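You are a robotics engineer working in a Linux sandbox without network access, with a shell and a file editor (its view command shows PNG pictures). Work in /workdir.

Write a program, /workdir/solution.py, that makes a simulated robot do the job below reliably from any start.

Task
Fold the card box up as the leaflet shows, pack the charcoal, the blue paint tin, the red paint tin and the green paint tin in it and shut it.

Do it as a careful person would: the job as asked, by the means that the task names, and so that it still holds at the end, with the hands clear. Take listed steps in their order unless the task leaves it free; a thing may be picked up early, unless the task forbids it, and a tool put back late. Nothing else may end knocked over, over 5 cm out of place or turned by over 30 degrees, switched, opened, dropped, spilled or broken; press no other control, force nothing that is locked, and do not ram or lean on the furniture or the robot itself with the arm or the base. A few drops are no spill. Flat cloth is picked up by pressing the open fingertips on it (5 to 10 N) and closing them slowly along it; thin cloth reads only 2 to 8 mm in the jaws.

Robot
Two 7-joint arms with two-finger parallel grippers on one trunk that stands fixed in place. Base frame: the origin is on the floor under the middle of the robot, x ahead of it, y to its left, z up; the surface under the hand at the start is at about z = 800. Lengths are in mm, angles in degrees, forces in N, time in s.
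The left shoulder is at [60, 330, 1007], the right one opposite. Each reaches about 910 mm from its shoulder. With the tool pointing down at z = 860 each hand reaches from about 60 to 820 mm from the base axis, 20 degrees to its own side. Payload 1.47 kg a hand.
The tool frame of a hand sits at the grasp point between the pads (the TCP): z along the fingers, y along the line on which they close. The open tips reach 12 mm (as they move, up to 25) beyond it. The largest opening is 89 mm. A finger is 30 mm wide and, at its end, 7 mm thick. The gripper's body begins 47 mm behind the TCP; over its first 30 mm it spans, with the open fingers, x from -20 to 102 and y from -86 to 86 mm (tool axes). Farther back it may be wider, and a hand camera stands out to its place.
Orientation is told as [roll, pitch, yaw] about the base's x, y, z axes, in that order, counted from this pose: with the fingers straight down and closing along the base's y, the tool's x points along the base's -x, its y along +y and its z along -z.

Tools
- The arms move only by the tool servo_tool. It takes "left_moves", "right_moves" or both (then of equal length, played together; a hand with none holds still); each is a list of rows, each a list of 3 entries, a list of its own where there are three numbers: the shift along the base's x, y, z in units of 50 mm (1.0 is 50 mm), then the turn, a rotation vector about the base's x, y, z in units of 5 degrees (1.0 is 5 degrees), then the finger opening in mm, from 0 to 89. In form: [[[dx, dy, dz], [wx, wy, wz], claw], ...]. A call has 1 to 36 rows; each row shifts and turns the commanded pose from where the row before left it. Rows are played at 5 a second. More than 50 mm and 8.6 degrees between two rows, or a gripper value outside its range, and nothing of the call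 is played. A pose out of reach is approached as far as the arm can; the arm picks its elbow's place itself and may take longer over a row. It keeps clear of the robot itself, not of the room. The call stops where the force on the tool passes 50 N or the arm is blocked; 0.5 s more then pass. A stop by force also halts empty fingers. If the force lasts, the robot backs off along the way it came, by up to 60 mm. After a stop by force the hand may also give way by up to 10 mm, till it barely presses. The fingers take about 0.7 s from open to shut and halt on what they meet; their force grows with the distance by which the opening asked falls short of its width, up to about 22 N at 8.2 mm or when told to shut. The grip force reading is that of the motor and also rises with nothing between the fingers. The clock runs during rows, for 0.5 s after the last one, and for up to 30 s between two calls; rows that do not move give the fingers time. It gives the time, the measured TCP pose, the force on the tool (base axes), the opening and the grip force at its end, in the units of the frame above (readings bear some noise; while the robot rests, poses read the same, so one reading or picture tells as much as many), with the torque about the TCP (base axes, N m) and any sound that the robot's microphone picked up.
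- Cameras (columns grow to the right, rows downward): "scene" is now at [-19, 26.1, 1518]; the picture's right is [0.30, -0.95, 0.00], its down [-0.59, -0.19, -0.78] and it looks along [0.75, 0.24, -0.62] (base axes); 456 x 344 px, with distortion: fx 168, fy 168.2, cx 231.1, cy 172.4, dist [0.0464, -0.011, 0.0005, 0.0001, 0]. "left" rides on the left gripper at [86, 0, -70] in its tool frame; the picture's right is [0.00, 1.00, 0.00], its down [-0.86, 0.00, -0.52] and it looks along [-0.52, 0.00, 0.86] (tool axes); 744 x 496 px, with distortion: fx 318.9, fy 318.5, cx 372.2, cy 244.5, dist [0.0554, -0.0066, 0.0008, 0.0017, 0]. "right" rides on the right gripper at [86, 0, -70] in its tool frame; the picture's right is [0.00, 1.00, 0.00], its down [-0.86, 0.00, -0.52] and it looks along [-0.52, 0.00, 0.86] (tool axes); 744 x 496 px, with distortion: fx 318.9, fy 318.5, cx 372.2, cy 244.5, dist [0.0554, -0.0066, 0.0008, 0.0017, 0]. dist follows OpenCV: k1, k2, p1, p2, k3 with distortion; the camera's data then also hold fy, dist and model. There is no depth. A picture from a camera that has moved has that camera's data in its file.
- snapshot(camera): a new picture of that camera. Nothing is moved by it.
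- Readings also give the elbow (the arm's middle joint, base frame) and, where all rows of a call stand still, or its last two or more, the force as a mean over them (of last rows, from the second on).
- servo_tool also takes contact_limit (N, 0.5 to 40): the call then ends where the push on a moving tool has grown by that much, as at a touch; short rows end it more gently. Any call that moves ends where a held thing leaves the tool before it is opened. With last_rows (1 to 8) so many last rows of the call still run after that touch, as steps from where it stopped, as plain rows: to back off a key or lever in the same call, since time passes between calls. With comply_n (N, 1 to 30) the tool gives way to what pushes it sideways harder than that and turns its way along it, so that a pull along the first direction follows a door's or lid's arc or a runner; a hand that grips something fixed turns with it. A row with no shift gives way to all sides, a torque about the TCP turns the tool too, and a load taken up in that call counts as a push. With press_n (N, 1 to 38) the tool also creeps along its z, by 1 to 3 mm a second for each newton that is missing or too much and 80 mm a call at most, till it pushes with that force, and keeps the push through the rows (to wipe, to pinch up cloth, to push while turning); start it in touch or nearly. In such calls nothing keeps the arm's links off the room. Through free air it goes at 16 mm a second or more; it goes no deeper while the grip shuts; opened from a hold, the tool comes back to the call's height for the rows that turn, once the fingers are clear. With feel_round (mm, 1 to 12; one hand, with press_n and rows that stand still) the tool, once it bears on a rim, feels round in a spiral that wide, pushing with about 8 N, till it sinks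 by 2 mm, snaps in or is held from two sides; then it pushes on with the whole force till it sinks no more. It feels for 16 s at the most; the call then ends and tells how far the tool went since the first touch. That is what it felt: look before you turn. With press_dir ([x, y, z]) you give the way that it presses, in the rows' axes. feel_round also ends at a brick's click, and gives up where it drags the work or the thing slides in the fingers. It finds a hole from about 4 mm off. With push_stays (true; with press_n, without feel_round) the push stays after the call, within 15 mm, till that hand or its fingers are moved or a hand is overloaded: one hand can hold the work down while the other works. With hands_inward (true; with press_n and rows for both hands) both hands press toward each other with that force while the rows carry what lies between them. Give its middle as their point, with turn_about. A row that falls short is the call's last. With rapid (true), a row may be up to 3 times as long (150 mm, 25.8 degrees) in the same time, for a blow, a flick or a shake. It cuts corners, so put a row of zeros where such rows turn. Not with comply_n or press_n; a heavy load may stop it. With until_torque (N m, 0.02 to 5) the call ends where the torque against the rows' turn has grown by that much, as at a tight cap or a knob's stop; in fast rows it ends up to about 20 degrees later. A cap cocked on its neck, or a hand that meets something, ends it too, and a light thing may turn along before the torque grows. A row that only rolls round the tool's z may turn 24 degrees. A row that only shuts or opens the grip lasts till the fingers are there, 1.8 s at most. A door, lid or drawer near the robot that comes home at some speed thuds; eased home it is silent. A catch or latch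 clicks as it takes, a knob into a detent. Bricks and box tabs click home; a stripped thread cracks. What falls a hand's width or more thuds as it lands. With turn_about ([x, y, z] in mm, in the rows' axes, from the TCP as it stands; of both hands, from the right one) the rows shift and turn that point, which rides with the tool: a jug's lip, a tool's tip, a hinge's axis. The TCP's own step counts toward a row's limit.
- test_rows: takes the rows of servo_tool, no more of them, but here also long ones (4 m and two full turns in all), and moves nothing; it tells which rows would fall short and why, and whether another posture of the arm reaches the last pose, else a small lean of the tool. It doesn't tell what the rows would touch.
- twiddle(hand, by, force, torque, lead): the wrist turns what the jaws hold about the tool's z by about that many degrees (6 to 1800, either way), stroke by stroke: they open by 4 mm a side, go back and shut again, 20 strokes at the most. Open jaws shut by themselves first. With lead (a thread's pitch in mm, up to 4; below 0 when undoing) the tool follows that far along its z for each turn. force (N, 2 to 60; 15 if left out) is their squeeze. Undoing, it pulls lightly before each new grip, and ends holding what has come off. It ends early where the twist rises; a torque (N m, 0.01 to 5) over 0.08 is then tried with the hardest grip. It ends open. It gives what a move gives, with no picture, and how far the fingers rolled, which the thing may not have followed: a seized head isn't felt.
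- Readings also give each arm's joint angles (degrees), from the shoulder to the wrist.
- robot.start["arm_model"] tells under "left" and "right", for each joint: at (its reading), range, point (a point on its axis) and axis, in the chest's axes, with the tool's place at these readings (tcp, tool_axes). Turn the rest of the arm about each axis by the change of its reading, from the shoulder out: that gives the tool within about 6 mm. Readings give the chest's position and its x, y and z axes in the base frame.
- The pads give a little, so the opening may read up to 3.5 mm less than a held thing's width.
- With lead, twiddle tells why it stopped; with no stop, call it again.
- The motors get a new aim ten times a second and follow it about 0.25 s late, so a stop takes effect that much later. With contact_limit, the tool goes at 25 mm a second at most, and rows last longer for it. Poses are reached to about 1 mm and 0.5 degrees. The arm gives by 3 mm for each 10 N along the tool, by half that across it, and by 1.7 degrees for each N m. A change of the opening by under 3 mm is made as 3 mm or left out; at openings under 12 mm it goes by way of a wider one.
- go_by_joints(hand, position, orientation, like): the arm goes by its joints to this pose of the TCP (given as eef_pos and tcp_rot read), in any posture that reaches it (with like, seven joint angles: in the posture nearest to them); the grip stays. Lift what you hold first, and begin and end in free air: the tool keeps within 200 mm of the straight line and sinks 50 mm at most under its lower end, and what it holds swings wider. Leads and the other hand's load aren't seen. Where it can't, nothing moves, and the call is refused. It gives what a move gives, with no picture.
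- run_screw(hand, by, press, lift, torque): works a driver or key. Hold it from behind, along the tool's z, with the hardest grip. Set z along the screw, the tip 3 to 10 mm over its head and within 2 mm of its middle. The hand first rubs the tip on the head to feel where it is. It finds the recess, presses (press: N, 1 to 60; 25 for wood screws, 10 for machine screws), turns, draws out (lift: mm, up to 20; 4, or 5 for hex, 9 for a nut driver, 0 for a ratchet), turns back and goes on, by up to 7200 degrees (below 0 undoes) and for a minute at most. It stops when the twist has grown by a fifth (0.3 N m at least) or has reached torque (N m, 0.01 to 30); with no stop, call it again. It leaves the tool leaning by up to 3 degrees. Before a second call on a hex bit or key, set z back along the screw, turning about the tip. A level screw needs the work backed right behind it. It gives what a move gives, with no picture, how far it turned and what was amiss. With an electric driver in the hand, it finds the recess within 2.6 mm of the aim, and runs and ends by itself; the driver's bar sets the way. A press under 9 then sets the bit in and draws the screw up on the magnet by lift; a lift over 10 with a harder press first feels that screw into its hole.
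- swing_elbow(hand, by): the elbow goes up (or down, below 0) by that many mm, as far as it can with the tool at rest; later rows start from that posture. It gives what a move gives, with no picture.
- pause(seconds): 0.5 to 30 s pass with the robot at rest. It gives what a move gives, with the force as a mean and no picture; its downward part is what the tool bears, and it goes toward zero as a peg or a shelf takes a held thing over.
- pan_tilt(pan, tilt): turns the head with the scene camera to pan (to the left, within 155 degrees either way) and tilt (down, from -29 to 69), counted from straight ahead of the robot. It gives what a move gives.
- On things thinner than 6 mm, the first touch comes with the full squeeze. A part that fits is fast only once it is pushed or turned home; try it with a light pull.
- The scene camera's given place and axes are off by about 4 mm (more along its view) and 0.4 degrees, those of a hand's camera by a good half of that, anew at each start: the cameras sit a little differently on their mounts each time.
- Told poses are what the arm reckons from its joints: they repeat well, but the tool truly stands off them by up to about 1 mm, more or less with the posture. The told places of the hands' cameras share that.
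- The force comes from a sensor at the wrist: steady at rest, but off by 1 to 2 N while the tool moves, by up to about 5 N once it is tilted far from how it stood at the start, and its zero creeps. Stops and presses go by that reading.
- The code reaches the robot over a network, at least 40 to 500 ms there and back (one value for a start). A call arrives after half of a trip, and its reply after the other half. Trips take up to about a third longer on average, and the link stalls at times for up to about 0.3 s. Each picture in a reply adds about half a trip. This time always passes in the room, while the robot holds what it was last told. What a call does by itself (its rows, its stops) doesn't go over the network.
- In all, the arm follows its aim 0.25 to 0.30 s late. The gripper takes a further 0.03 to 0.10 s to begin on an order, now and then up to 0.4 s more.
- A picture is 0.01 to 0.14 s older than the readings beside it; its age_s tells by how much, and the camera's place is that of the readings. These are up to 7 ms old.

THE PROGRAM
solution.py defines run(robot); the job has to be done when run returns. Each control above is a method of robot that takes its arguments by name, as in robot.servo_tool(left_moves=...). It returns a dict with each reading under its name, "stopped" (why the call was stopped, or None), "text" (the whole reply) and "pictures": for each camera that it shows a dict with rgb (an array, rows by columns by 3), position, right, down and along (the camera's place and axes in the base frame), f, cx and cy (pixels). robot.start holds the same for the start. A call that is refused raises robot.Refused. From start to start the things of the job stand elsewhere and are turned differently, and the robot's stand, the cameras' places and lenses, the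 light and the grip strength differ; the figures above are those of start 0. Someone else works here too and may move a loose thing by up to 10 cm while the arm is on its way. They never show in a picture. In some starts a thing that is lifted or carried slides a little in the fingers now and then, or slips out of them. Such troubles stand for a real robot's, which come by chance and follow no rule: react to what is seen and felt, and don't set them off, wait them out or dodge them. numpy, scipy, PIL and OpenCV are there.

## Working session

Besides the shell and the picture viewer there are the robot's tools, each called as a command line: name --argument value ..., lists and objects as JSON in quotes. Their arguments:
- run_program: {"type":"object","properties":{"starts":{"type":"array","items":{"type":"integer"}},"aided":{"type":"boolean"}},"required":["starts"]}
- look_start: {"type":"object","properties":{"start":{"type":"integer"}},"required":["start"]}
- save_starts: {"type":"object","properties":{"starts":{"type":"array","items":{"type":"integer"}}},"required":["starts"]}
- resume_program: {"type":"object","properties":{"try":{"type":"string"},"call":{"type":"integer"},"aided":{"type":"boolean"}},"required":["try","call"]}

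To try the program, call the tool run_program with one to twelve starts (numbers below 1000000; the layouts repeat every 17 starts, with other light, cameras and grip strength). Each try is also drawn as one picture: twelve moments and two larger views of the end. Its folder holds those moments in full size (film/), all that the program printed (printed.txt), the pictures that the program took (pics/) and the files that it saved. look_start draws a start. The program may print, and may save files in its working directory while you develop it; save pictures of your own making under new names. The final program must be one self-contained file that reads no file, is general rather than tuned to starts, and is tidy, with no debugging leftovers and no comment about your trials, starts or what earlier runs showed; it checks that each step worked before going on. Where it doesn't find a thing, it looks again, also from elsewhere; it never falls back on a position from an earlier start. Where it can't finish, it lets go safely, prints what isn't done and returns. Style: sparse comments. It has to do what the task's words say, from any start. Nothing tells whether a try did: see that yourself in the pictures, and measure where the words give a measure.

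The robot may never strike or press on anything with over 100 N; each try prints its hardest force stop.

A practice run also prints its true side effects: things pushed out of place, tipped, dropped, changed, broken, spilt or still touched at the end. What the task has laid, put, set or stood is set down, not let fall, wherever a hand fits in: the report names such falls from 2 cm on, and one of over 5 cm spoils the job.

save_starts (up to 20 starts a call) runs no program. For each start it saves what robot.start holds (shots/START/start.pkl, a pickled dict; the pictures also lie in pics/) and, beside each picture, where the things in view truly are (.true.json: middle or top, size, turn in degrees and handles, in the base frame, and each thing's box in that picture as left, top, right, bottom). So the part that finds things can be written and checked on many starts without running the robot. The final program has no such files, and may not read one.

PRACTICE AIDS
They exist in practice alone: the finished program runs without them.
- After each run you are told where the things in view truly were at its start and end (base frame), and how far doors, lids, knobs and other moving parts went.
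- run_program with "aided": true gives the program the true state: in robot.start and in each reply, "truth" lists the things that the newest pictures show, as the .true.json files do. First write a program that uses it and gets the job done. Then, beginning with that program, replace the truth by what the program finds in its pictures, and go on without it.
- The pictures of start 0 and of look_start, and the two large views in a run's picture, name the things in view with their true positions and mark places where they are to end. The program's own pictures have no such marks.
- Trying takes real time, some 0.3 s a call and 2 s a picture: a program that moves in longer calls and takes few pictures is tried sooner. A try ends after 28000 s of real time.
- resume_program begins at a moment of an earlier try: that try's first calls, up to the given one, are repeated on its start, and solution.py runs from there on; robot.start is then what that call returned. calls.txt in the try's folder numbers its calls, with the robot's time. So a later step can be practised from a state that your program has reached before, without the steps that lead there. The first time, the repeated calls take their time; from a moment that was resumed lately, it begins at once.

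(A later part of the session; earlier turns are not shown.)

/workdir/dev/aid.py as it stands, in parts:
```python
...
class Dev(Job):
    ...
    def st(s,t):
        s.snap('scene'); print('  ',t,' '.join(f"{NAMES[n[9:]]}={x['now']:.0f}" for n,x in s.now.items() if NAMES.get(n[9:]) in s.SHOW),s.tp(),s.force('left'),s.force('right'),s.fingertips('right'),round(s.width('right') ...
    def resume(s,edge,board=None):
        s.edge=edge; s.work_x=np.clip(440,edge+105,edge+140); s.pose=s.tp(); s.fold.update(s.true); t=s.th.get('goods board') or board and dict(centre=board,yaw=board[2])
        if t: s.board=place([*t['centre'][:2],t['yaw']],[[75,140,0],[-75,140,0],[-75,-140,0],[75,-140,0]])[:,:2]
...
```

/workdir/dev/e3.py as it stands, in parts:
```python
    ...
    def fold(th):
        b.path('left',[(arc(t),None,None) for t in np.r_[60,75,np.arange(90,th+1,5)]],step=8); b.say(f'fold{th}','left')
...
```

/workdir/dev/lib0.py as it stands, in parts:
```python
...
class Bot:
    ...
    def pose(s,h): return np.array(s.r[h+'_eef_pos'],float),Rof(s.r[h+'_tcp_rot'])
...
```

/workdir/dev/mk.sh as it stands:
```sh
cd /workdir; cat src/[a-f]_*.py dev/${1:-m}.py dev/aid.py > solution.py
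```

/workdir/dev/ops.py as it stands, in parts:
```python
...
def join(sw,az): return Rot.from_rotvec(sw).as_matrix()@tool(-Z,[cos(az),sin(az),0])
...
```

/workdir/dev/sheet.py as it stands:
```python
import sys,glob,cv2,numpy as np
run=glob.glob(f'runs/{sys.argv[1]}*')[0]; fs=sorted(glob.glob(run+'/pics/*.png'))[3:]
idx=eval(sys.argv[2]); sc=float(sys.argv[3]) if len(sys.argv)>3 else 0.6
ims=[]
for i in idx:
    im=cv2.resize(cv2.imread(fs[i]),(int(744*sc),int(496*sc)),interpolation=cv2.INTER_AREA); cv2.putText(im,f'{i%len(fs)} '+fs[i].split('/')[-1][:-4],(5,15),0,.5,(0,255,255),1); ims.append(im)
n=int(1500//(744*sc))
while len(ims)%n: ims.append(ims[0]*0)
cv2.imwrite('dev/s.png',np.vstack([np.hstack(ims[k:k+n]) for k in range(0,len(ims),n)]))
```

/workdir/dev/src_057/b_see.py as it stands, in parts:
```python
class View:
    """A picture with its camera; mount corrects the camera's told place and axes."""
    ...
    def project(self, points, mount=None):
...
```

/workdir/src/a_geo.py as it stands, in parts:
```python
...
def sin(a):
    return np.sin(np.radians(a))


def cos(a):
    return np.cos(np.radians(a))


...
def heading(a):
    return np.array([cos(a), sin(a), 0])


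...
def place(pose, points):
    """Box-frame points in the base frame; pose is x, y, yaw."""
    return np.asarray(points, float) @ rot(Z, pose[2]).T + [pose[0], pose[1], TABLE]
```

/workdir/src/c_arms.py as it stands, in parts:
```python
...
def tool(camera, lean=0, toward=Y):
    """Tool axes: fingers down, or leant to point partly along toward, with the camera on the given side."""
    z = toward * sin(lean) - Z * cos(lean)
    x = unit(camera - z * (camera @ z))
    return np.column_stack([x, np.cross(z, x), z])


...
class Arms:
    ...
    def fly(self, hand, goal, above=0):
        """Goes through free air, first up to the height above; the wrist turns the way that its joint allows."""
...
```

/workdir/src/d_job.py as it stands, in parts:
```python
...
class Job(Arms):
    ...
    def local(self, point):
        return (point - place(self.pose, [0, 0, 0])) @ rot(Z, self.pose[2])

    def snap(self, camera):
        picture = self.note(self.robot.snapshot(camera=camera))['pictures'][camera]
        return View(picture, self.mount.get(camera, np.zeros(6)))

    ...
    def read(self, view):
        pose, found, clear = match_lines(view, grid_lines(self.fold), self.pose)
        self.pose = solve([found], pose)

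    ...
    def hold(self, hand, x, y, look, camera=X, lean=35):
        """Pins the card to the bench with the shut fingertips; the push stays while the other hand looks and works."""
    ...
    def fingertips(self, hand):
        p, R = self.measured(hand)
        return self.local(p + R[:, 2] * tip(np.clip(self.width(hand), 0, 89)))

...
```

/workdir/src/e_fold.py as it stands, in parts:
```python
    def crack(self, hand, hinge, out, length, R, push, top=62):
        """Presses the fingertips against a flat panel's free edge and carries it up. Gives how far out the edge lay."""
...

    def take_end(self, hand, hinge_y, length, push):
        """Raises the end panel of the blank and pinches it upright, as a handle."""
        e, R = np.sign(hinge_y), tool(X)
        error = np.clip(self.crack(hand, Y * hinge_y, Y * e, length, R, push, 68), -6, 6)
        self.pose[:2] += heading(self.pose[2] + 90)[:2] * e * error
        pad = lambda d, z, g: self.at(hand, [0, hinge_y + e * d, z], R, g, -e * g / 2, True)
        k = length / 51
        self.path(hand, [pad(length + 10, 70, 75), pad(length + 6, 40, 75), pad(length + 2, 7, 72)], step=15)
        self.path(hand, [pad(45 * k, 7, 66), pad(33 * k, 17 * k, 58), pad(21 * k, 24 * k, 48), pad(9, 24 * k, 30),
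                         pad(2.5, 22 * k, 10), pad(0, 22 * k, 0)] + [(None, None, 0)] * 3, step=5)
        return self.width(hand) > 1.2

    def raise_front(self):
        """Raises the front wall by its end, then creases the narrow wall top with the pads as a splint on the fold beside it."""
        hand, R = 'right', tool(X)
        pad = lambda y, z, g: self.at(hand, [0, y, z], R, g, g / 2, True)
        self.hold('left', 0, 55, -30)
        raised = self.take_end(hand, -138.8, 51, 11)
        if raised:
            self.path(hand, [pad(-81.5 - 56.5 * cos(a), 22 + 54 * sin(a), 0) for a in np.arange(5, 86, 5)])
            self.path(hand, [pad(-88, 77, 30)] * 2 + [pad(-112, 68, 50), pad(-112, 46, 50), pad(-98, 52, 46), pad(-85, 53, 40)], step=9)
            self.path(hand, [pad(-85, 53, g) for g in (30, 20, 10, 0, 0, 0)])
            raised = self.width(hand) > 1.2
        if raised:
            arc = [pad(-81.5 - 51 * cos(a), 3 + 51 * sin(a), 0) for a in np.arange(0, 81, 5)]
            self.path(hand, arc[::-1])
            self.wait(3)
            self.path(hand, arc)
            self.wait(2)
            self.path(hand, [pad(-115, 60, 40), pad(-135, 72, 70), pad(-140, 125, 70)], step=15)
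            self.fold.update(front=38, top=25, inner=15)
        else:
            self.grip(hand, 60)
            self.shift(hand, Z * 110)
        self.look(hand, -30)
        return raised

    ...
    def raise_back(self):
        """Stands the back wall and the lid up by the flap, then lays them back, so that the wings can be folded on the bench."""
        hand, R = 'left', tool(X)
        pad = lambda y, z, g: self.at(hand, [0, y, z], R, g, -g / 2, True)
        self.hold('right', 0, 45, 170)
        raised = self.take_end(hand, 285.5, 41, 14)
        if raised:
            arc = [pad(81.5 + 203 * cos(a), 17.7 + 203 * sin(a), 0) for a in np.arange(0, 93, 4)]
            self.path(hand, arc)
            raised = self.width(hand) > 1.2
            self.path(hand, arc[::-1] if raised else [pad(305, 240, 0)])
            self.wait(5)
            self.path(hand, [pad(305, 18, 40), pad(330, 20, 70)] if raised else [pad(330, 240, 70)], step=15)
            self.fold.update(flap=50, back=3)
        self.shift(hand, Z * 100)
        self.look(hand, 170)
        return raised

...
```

resume_program --try "059_start3" --call 245 --aided true

```text
start 3: the program ran to its end; ended at 559 s after 2 calls; force stops 0; side effects: paint parcel is still touched; paint parcel flap is still touched; picture: runs/077_start3/film.png
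truly, at the start (base frame, mm): card box middle [604.0, 293.0, 801.0], turned 170.0 degrees; charcoal middle [566.0, -135.0, 819.0], turned -86.0 degrees; card box inside top [604.0, 292.0, 803.0], turned 170.0 degrees; blue paint tin middle [766.0, -97.0, 819.0], turned -99.0 degrees; red paint tin middle [704.0, -168.0, 819.0], turned -84.0 degrees; green paint tin middle [642.0, -99.0, 819.0], turned -69.0 degrees; card box right lid wing middle [462.0, 103.0, 801.0], turned to 0.0 degrees (shut 90.0, open 0.0); card box right back ear middle [471.0, 209.0, 801.0], turned to 0.0 degrees (shut 90.0, open 0.0); card box lid flap middle [551.0, -9.0, 801.0], turned to 0.0 degrees (shut 90.0, open 0.0); card box right side middle [489.0, 314.0, 801.0], turned to -0.0 degrees (shut 90.0, open 0.0); card box lid middle [568.0, 87.0, 801.0], turned to 0.0 degrees (shut 90.0, open 0.0); card box back wall middle [586.0, 188.0, 801.0], turned to -0.0 degrees (shut 90.0, open 0.0); goods board middle [666.0, -134.0, 804.0], turned -89.0 degrees
truly, at the end (base frame, mm): card box middle [625.0, 50.0, 801.0], turned 0.0 degrees; charcoal middle [566.0, -135.0, 819.0], turned -86.0 degrees; card box inside top [625.0, 51.0, 803.0], turned 0.0 degrees; red paint tin middle [704.0, -168.0, 819.0], turned -84.0 degrees; green paint tin middle [642.0, -99.0, 819.0], turned -69.0 degrees; card box lid flap middle [625.0, 356.0, 801.0], turned to 0.0 degrees (shut 90.0, open 0.0); card box left back ear middle [562.0, 129.0, 827.0], turned to 88.2 degrees (shut 90.0, open 0.0); card box back wall middle [625.0, 157.0, 802.0], turned to 0.0 degrees (shut 90.0, open 0.0); card box right back ear middle [688.0, 129.0, 827.0], turned to 87.6 degrees (shut 90.0, open 0.0); card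 box left side middle [533.0, 50.0, 827.0], turned to 90.0 degrees (shut 90.0, open 0.0); card box right side middle [716.0, 50.0, 827.0], turned to 89.8 degrees (shut 90.0, open 0.0); card box inner wall middle [625.0, -25.0, 828.0], turned to 98.0 degrees (shut 90.0, open 0.0); card box front wall middle [625.0, -32.0, 827.0], turned to 89.5 degrees (shut 90.0, open 0.0); card box wall top middle [625.0, -29.0, 853.0], turned to 81.1 degrees (shut 90.0, open 0.0); card box lid middle [625.0, 259.0, 802.0], turned to -0.0 degrees (shut 90.0, open 0.0); card box left front ear middle [562.0, -29.0, 827.0], turned to 89.6 degrees (shut 90.0, open 0.0)
truly, parts that move: card box right lid wing turns from 90 (shut) to 0 (open) degrees: 0 at the start, 0 to 0.1 on the way, 0.1 at the end; card box right back ear turns from 90 (shut) to 0 (open) degrees: 0 at the start, -30.2 to 148.4 on the way, 87.6 at the end; card box lid flap turns from 90 (shut) to 0 (open) degrees: 0 at the start, 0 to 0 on the way, 0 at the end; card box right side turns from 90 (shut) to 0 (open) degrees: -0 at the start, -0 to 147.4 on the way, 89.8 at the end; card box lid turns from 90 (shut) to 0 (open) degrees: 0 at the start, -0.6 to 0 on the way, -0 at the end; card box back wall turns from 90 (shut) to 0 (open) degrees: -0 at the start, -0.3 to 1 on the way, 0 at the end; card box right front ear turns from 90 (shut) to 0 (open) degrees: -0 at the start, -30.3 to 148.9 on the way, 89.6 at the end; card box front wall turns from 90 (shut) to 0 (open) degrees: -0 at the start, -0.1 to 90.3 on the way, 89.5 at the end
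```

```bash
cd /workdir; R=runs/$(ls runs | tail -1); cut -c1-200 $R/trace.txt | head; python3 -c "
import cv2,glob
f=sorted(glob.glob('$R/pics/*_scene.png'))[-1]; im=cv2.imread(f); cv2.imwrite('dev/s.png',cv2.resize(im[60:280,130:400],None,fx=4,fy=4,interpolation=cv2.INTER_CUBIC))"
```

```text
   x flap=0 back=0 lid=-0 [625.  50.   0.] [ 2.5 14.7  2.7] [-3.8 -1.9 30.9] [-0.7 44.9  5. ] 0.0
[ -0.2 332.7   1.2] taken
```

View /workdir/dev/s.png

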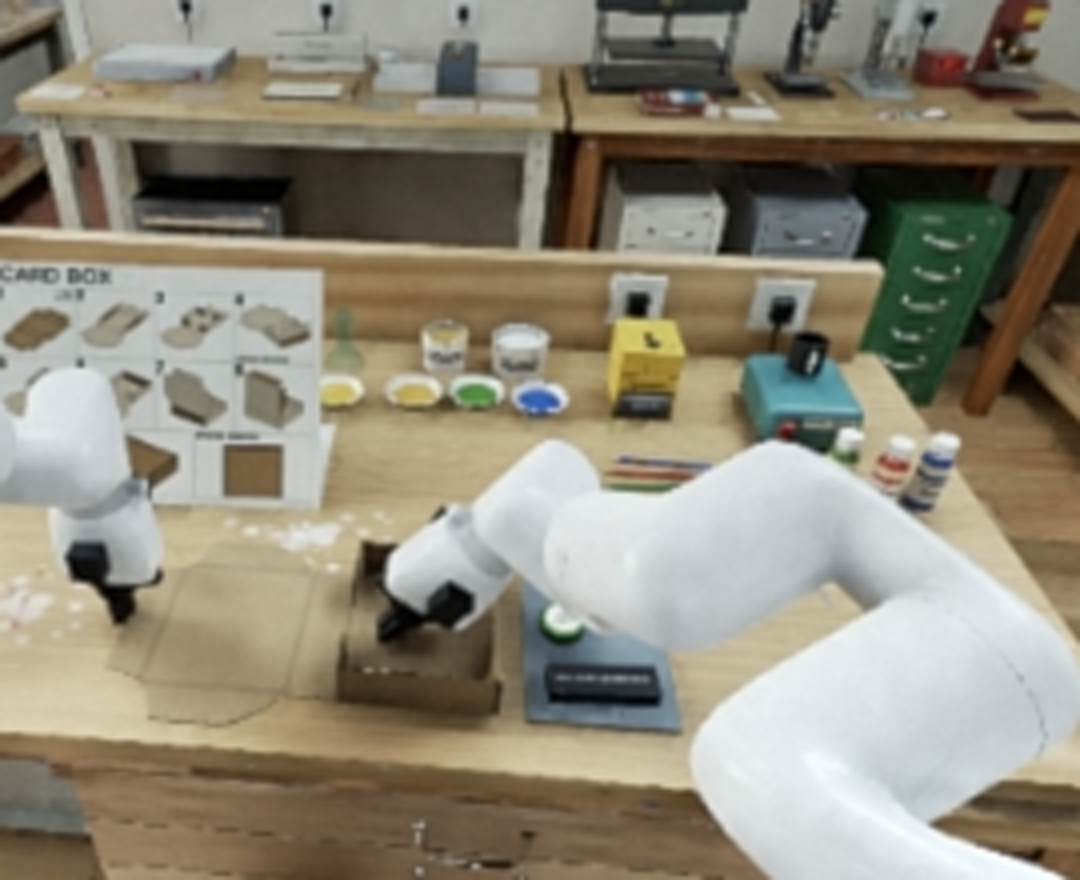

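```bash
cd /workdir; cat > dev/t1.py <<'EOF'
TRACE=[]
def main(s):
    s.snap('scene'); s.resume(470); s.pose=np.array([624.,50,0]); s.SHOW=('flap','lid','back'); s.holding['right']=(0,45)
    old=s.path
    def path(hand,way,*a,**k):
        if len(way)==17:
            for i in range(0,17,2):
                old(hand,way[i:i+2]); s.st(f'{i}'); print('       L',s.fingertips('left'),s.local(s.aim['left'][0]))
        else: return old(hand,way,*a,**k)
    s.path=path
    print(s.crack('left',Y*285.5,Y,41,tool(X),14,68)); s.st('end')
EOF
sh dev/mk.sh t1
```

```text
(no output)
```

resume_program --try "059_start3" --call 237 --aided true

```text
start 3: the program ran to its end; ended at 576 s after 29 calls; force stops 0; side effects: paint parcel is still touched; picture: runs/078_start3/film.png
truly, at the start (base frame, mm): card box middle [604.0, 293.0, 801.0], turned 170.0 degrees; charcoal middle [566.0, -135.0, 819.0], turned -86.0 degrees; card box inside top [604.0, 292.0, 803.0], turned 170.0 degrees; blue paint tin middle [766.0, -97.0, 819.0], turned -99.0 degrees; red paint tin middle [704.0, -168.0, 819.0], turned -84.0 degrees; green paint tin middle [642.0, -99.0, 819.0], turned -69.0 degrees; card box right lid wing middle [462.0, 103.0, 801.0], turned to 0.0 degrees (shut 90.0, open 0.0); card box right back ear middle [471.0, 209.0, 801.0], turned to 0.0 degrees (shut 90.0, open 0.0); card box lid flap middle [551.0, -9.0, 801.0], turned to 0.0 degrees (shut 90.0, open 0.0); card box right side middle [489.0, 314.0, 801.0], turned to -0.0 degrees (shut 90.0, open 0.0); card box lid middle [568.0, 87.0, 801.0], turned to 0.0 degrees (shut 90.0, open 0.0); card box back wall middle [586.0, 188.0, 801.0], turned to -0.0 degrees (shut 90.0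, open 0.0); goods board middle [666.0, -134.0, 804.0], turned -89.0 degrees
truly, at the end (base frame, mm): card box middle [625.0, 48.0, 801.0], turned 0.0 degrees; charcoal middle [566.0, -135.0, 819.0], turned -86.0 degrees; card box inside top [625.0, 50.0, 803.0], turned 0.0 degrees; green paint tin middle [642.0, -99.0, 819.0], turned -69.0 degrees; card box lid flap middle [624.0, 352.0, 811.0], turned to 26.3 degrees (shut 90.0, open 0.0); card box left back ear middle [562.0, 127.0, 827.0], turned to 88.2 degrees (shut 90.0, open 0.0); card box back wall middle [625.0, 155.0, 801.0], turned to 0.0 degrees (shut 90.0, open 0.0); card box right back ear middle [688.0, 128.0, 827.0], turned to 87.6 degrees (shut 90.0, open 0.0); card box left side middle [534.0, 47.0, 827.0], turned to 90.0 degrees (shut 90.0, open 0.0); card box right side middle [717.0, 48.0, 827.0], turned to 89.8 degrees (shut 90.0, open 0.0); card box inner wall middle [626.0, -27.0, 828.0], turned to 98.0 degrees (shut 90.0, open 0.0); card box wall top middle [626.0, -31.0, 853.0], turned to 81.1 degrees (shut 90.0, open 0.0); card box lid middle [624.0, 257.0, 801.0], turned to -0.0 degrees (shut 90.0, open 0.0); card box right lid wing middle [731.0, 261.0, 802.0], turned to 0.1 degrees (shut 90.0, open 0.0); card box left lid wing middle [517.0, 260.0, 802.0], turned to 0.1 degrees (shut 90.0, open 0.0); goods board middle [666.0, -134.0, 804.0], turned -89.0 degrees
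truly, parts that move: card box right lid wing turns from 90 (shut) to 0 (open) degrees: 0 at the start, 0 to 0.1 on the way, 0.1 at the end; card box right back ear turns from 90 (shut) to 0 (open) degrees: 0 at the start, -30.2 to 148.4 on the way, 87.6 at the end; card box lid flap turns from 90 (shut) to 0 (open) degrees: 0 at the start, 0 to 52 on the way, 26.3 at the end; card box right side turns from 90 (shut) to 0 (open) degrees: -0 at the start, -0 to 147.4 on the way, 89.8 at the end; card box lid turns from 90 (shut) to 0 (open) degrees: 0 at the start, -0.6 to 0 on the way, -0 at the end; card box back wall turns from 90 (shut) to 0 (open) degrees: -0 at the start, -0.3 to 1 on the way, 0 at the end; card box right front ear turns from 90 (shut) to 0 (open) degrees: -0 at the start, -30.3 to 148.9 on the way, 89.6 at the end; card box front wall turns from 90 (shut) to 0 (open) degrees: -0 at the start, -0.1 to 90.3 on the way, 89.5 at the end
```

```bash
cd /workdir; R=runs/$(ls runs | tail -1); cut -c1-200 $R/trace.txt | head -30
```

```text
   0 flap=2 back=0 [625.  49.   0.] [ 2.3 12.8  0.5] [-3.9 -2.7 31.2] [ 0.3 44.7  5.1] 0.0
       L [ -0.2 332.1   4.4] [  0.  320.4  27.2]
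   2 flap=3 back=0 [625.  49.   0.] [ 3.1 13.   0.5] [-4.  -3.1 31.3] [ 0.4 44.5  5. ] 0.0
       L [ -0.4 331.9   7.9] [  0.  319.9  31.2]
   4 flap=3 back=0 [625.  49.   0.] [ 1.6 13.1  0.9] [-4.  -3.1 31.1] [ 0.4 44.3  5. ] 0.0
       L [ -0.6 331.6  11.8] [  0.  319.8  35.5]
   6 flap=4 back=0 [625.  49.   0.] [ 0.9 13.   1.2] [-4.1 -3.3 31.2] [ 0.5 44.2  5. ] 0.0
       L [ -0.4 330.8  16.4] [  0.  319.   39.9]
   8 flap=6 back=0 [625.  48.   0.] [ 2.4 13.9  1.1] [-4.1 -3.4 31.4] [ 0.5 43.8  5.1] 0.0
       L [ -0.5 329.9  21.8] [  0.  317.5  44.2]
   10 flap=9 back=0 [625.  48.   0.] [ 2.2 14.6  2. ] [-4.3 -3.7 31.5] [ 0.5 43.7  5.1] 0.0
       L [ -0.7 329.   25.9] [  0.  315.3  48.4]
   12 flap=14 back=0 [625.  48.   0.] [ 1.5 16.   2.4] [-4.3 -4.  31.4] [ 0.6 43.5  5.1] 0.0
       L [ -0.9 327.4  30.1] [  0.  312.4  52.4]
   14 flap=48 back=0 lid=-0 [625.  48.   0.] [0.3 6.7 3.5] [-3.9 -3.7 31.1] [ 0.6 43.3  5.1] 0.0
       L [ -0.8 314.5  34.4] [  0.  308.8  56. ]
   16 flap=51 back=0 lid=-0 [625.  48.   0.] [0.3 6.8 3.6] [-4.1 -3.8 31.2] [ 0.7 43.3  5.1] 0.0
       L [ -0.8 312.9  35.8] [  0.  306.8  57.6]
-0.533704679056882
   end flap=26 back=0 [625.  48.   0.] [ 0.7 -0.3  0.4] [-4.4 -4.1 31.7] [ 0.8 43.3  5.1] 0.0
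```

```bash
cd /workdir; python3 - <<'EOF'
p='src/e_fold.py'; s=open(p).read()
s=s.replace('''    def take_end(self, hand, hinge_y, length, push):
        """Raises the end panel of the blank and pinches it upright, as a handle."""
        e, R = np.sign(hinge_y), tool(X)
        error = np.clip(self.crack(hand, Y * hinge_y, Y * e, length, R, push, 68), -6, 6)
        self.pose[:2] += heading(self.pose[2] + 90)[:2] * e * error
''','''    def take_end(self, hand, hinge_y, length):
        """Pinches the half-raised end panel of the blank upright, as a handle."""
        e, R = np.sign(hinge_y), tool(X)
''')
s=s.replace("""        raised = self.take_end(hand, -138.8, 51, 11)
""","""        error = self.crack(hand, -Y * 138.8, -Y, 51, R, 11, 68)
        self.pose[:2] -= heading(self.pose[2] + 90)[:2] * np.clip(error, -6, 6)
        raised = self.take_end(hand, -138.8, 51)
""")
s=s.replace("""        self.hold('right', 0, 45, 170)
        raised = self.take_end(hand, 285.5, 41, 14)
""","""        if self.fold['flap'] < 25:
            self.hold('right', 0, 168, 200, X, 40)
            self.crack(hand, Y * 285.5, Y, 41, R, 14, 68)
            self.fold['flap'] = 35
        self.hold('right', 0, 45, 170)
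        self.fly(hand, pad(336, 110, 75), 130)
        raised = self.take_end(hand, 285.5, 41)
""")
open(p,'w').write(s)
EOF
ls runs/059_start3/pics/*.png | wc -l; python3 dev/sheet.py 059_start3 "range(13,37)" 0.5
```

```text
61
```

View /workdir/dev/s.png

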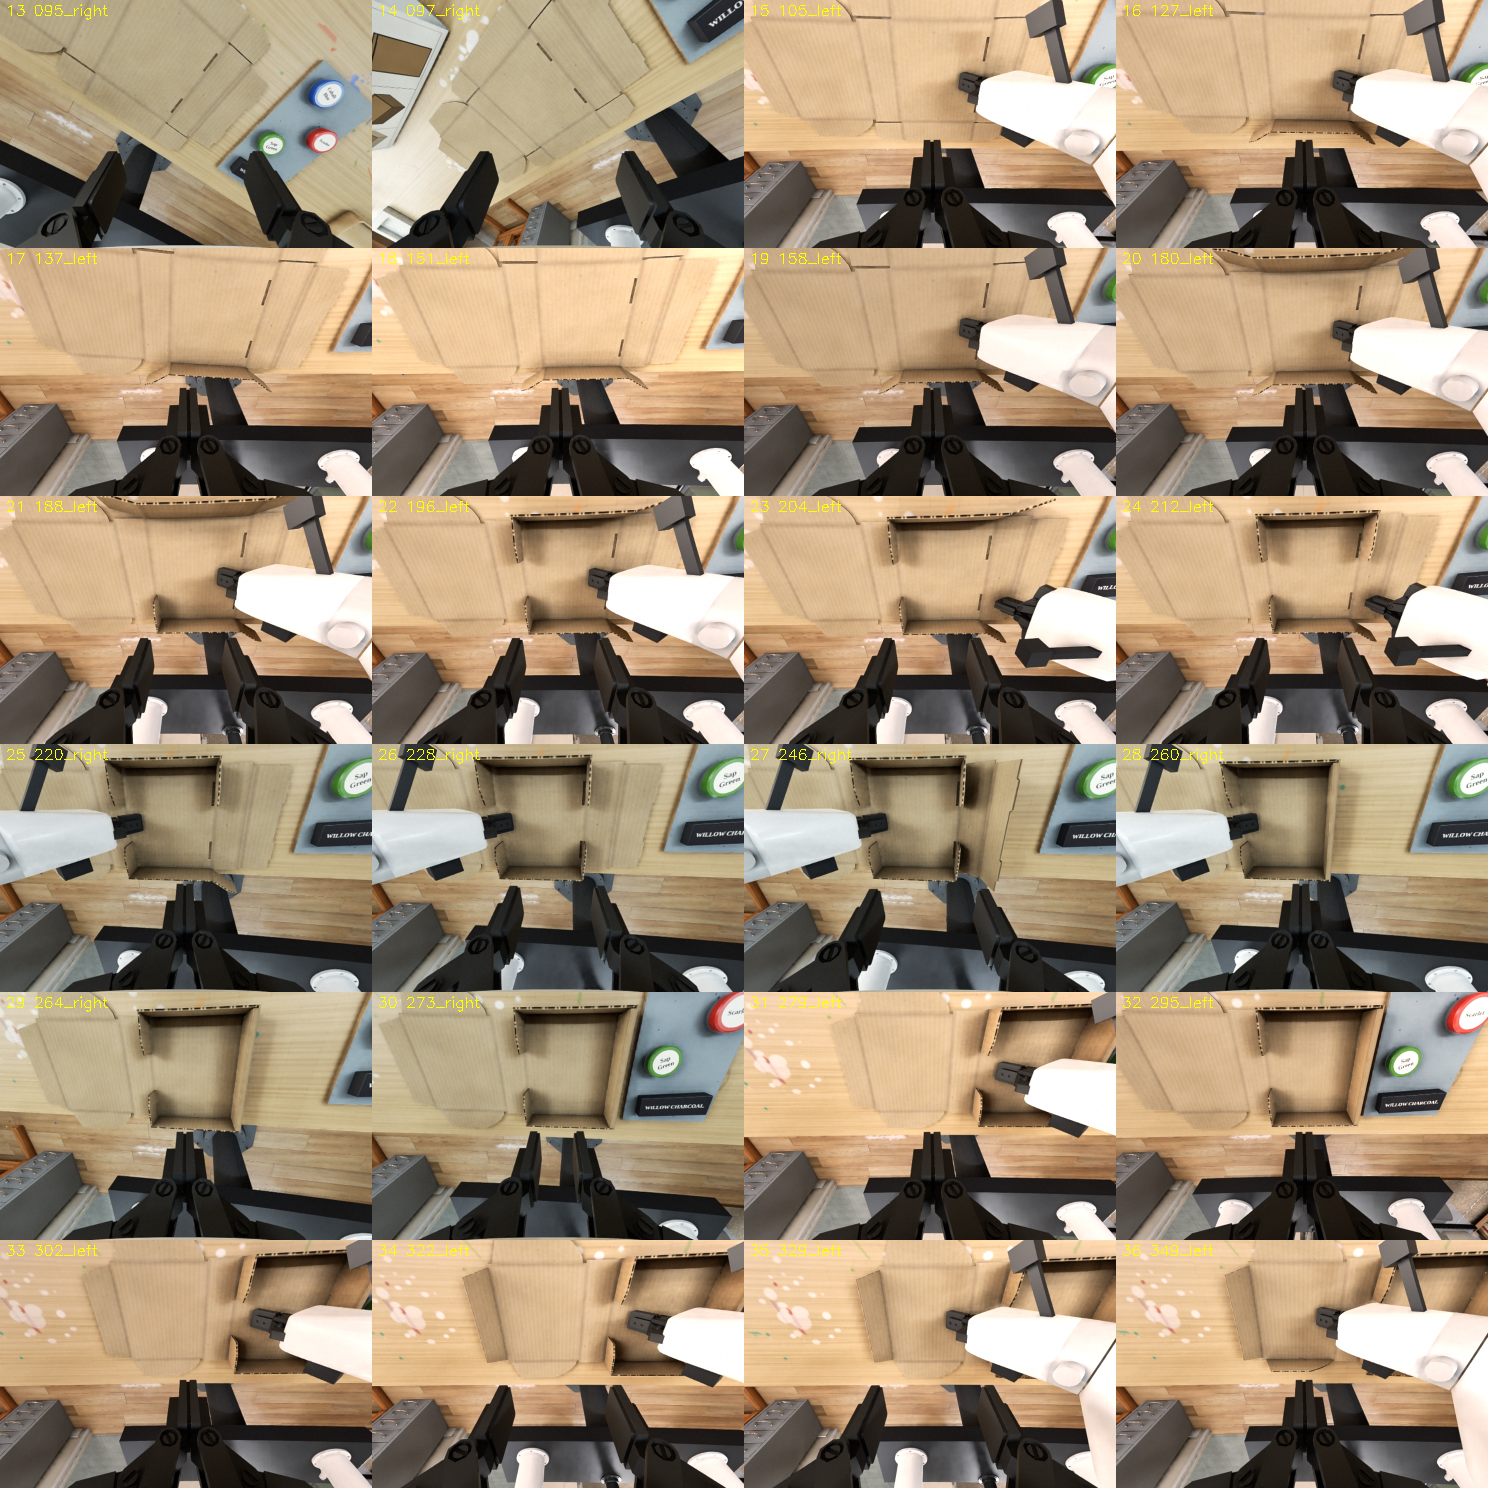

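```bash
cd /workdir; python3 dev/sheet.py 059_start3 "[37,38,39,40,41,42,43,44,45,46,50,51,52,56,57]" 0.66
```

```text
(no output)
```

View /workdir/dev/s.png

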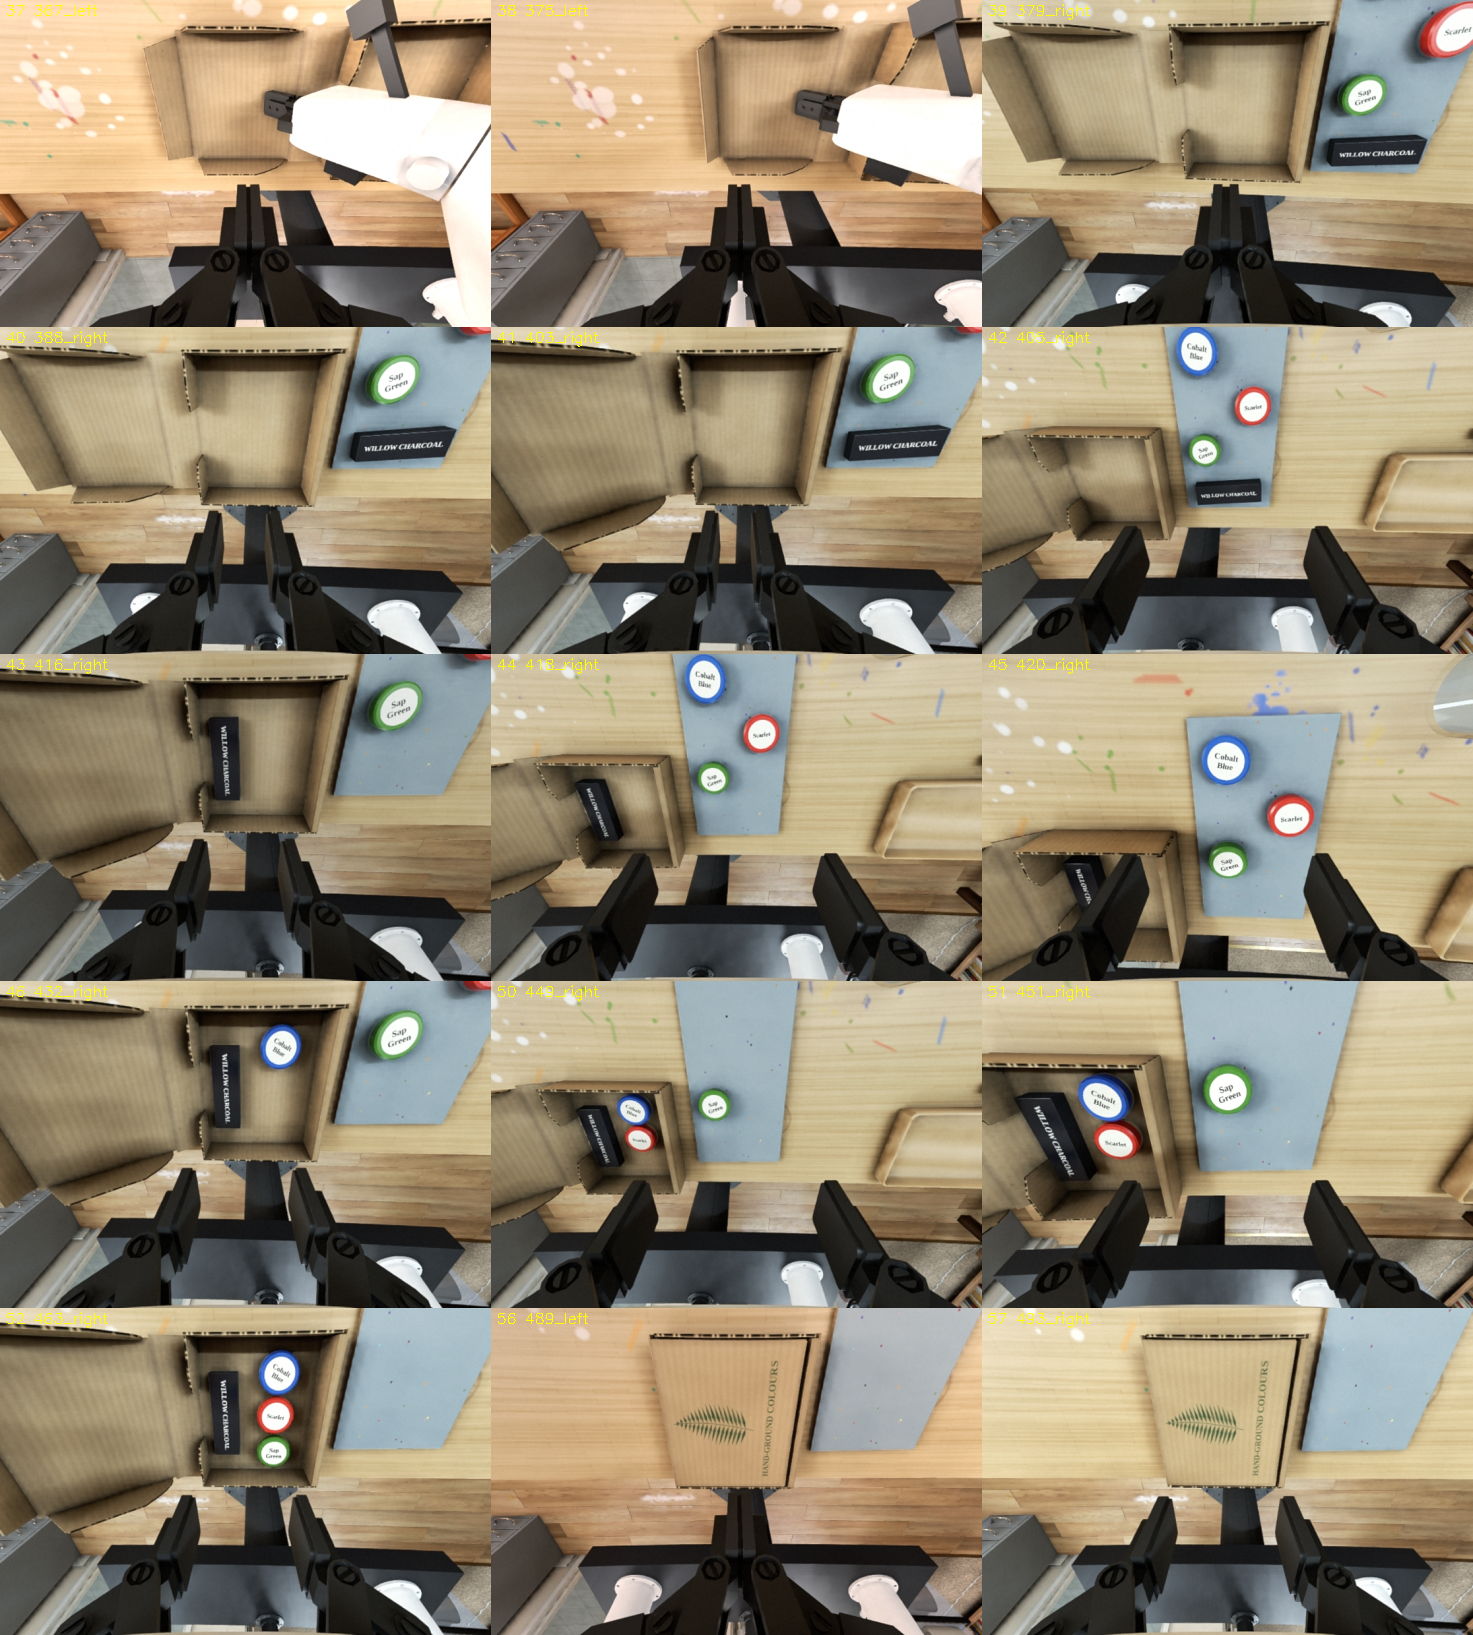

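```bash
cd /workdir; cat > dev/data.py <<'EOF'
import glob,pickle,cv2,numpy as np,sys
G={}
exec(''.join(open(f).read() for f in sorted(glob.glob('/workdir/src/[a-d]*.py'))),G)
globals().update({k:v for k,v in G.items() if not k.startswith('__')})
np.set_printoptions(precision=1, suppress=True, linewidth=200)
def load(run):
    d=glob.glob(f'/workdir/runs/{run}*')[0]; L=pickle.load(open(d+'/log.pkl','rb')); fs=sorted(glob.glob(d+'/pics/*.png'))[-len(L):]
    for i,(e,f) in enumerate(zip(L,fs)):
        assert f.endswith(e['cam']+'.png')
        e['file']=f; e['i']=i; t=e['th'].get('card box'); e['tp']=t and np.array([*t['centre'][:2],t['yaw']],float)
        e['tf']=dict(dict.fromkeys(HINGES,0.),**e['true'])
    return L
def getview(e,mount=None):
    return View(dict(e['pic'],rgb=cv2.imread(e['file'])[...,::-1]),e['mount'] if mount is None else mount)
def draw(v,pose,lines,col,im,s=2):
    for l in lines:
        p=v.project(place(pose,l))*s+(s-1)/2; cv2.line(im,tuple(np.round(p[0]*16).astype(int)),tuple(np.round(p[1]*16).astype(int)),col,1,cv2.LINE_AA,4)
def canvas(v,s=2): return cv2.resize(v.rgb[...,::-1].astype(np.uint8),None,fx=s,fy=s,interpolation=cv2.INTER_CUBIC)
EOF
cat > src/b_model.py <<'EOF'
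EARS = {'ear' + a + b: (int(a + '1'), int(b + '1')) for a in '+-' for b in '+-'}
HINGES = ['side+', 'side-', *EARS, 'front', 'top', 'inner', 'back', 'lid', 'wing+', 'wing-', 'flap']


def panels(fold):
    """Each panel's middle plane in the box frame: a point of its hinge, the hinge's direction, the way out and the inner normal."""
    out = {'floor': (Z * 1.5, X, Y, Z)}

    def hang(name, point, hinge, flat, normal):
        a = fold[name]
        out[name] = point, hinge, flat * cos(a) + normal * sin(a), normal * cos(a) - flat * sin(a)
        return out[name]
    for e, chain in ((-1, (('front', 51), ('top', 6.3), ('inner', 48))), (1, (('back', 51), ('lid', 153), ('flap', 41)))):
        point, way, normal = Z * 1.5 + Y * e * 81.5, Y * e, Z
        for name, length in chain:
            _, _, way, normal = hang(name, point, X, way, normal)
            point = point + way * length
    for e, s in ((1, '+'), (-1, '-')):
        point, _, way, normal = hang('side' + s, Z * 1.5 + X * e * 91.5, Y, X * e, Z)
        hang('ear' + s + '+', point + Y * 78, way, Y, normal)
        hang('ear' + s + '-', point - Y * 78, way, -Y, normal)
        point, _, way, normal = out['lid']
        hang('wing' + s, point + X * e * 87, way, X * e, normal)
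    return out
EOF
mv src/b_see.py src/b_sight.py; sed -i '/^EARS = /d;/^HINGES = /d' src/d_job.py
cat > dev/v3.py <<'EOF'
import sys; sys.path.insert(0,'dev')
from data import *
L=load(sys.argv[1]); ims=[]
for i in eval(sys.argv[2]):
    e=L[i]; v=getview(e); im=canvas(v); P=panels(e['tf']); print(i,e['tp'],{k:round(x) for k,x in e['tf'].items() if abs(x)>2})
    pt=lambda n,a,b,c=0: P[n][0]+P[n][1]*a+P[n][2]*b+P[n][3]*c
    ls=[]
    for s in '+-':
        ls+=[[pt('side'+s,a,51),pt('side'+s,a+10,51)] for a in (-78,-5,68)]+[[pt('wing'+s,a,41),pt('wing'+s,a+10,41)] for a in (52,119)]
    for n in EARS: ls+=[[pt(n,51,a),pt(n,51,a+8)] for a in (0,25,50)]
    for n,b,w in (('front',0,89),('top',0,89),('inner',0,89),('inner',48,88),('back',0,88),('lid',0,87),('flap',0,84),('flap',41,70)):
        ls+=[[pt(n,a,b),pt(n,a+10,b)] for a in (-w,-5,w-10)]
    draw(v,e['tp'],np.array(ls),(255,255,0),im); ims.append(im[:620])
cv2.imwrite('dev/s.png',np.vstack(ims))
EOF
python3 dev/v3.py 059_start3 "[27,39,43]"
```

```text
27 [575. 169.   1.] {'side+': 85, 'side-': 88, 'ear++': 88, 'ear+-': 88, 'ear-+': 88, 'ear--': 87, 'front': 41, 'top': 29, 'inner': 5}
39 [623.  47.   0.] {'side+': 90, 'side-': 90, 'ear++': 88, 'ear+-': 90, 'ear-+': 88, 'ear--': 90, 'front': 90, 'top': 81, 'inner': 98, 'back': 4, 'wing+': 86, 'wing-': 87, 'flap': 73}
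43 [579.  51.   0.] {'side+': 90, 'side-': 90, 'ear++': 88, 'ear+-': 90, 'ear-+': 88, 'ear--': 90, 'front': 90, 'top': 81, 'inner': 98, 'back': 38, 'lid': -2, 'wing+': 86, 'wing-': 87, 'flap': 72}
```

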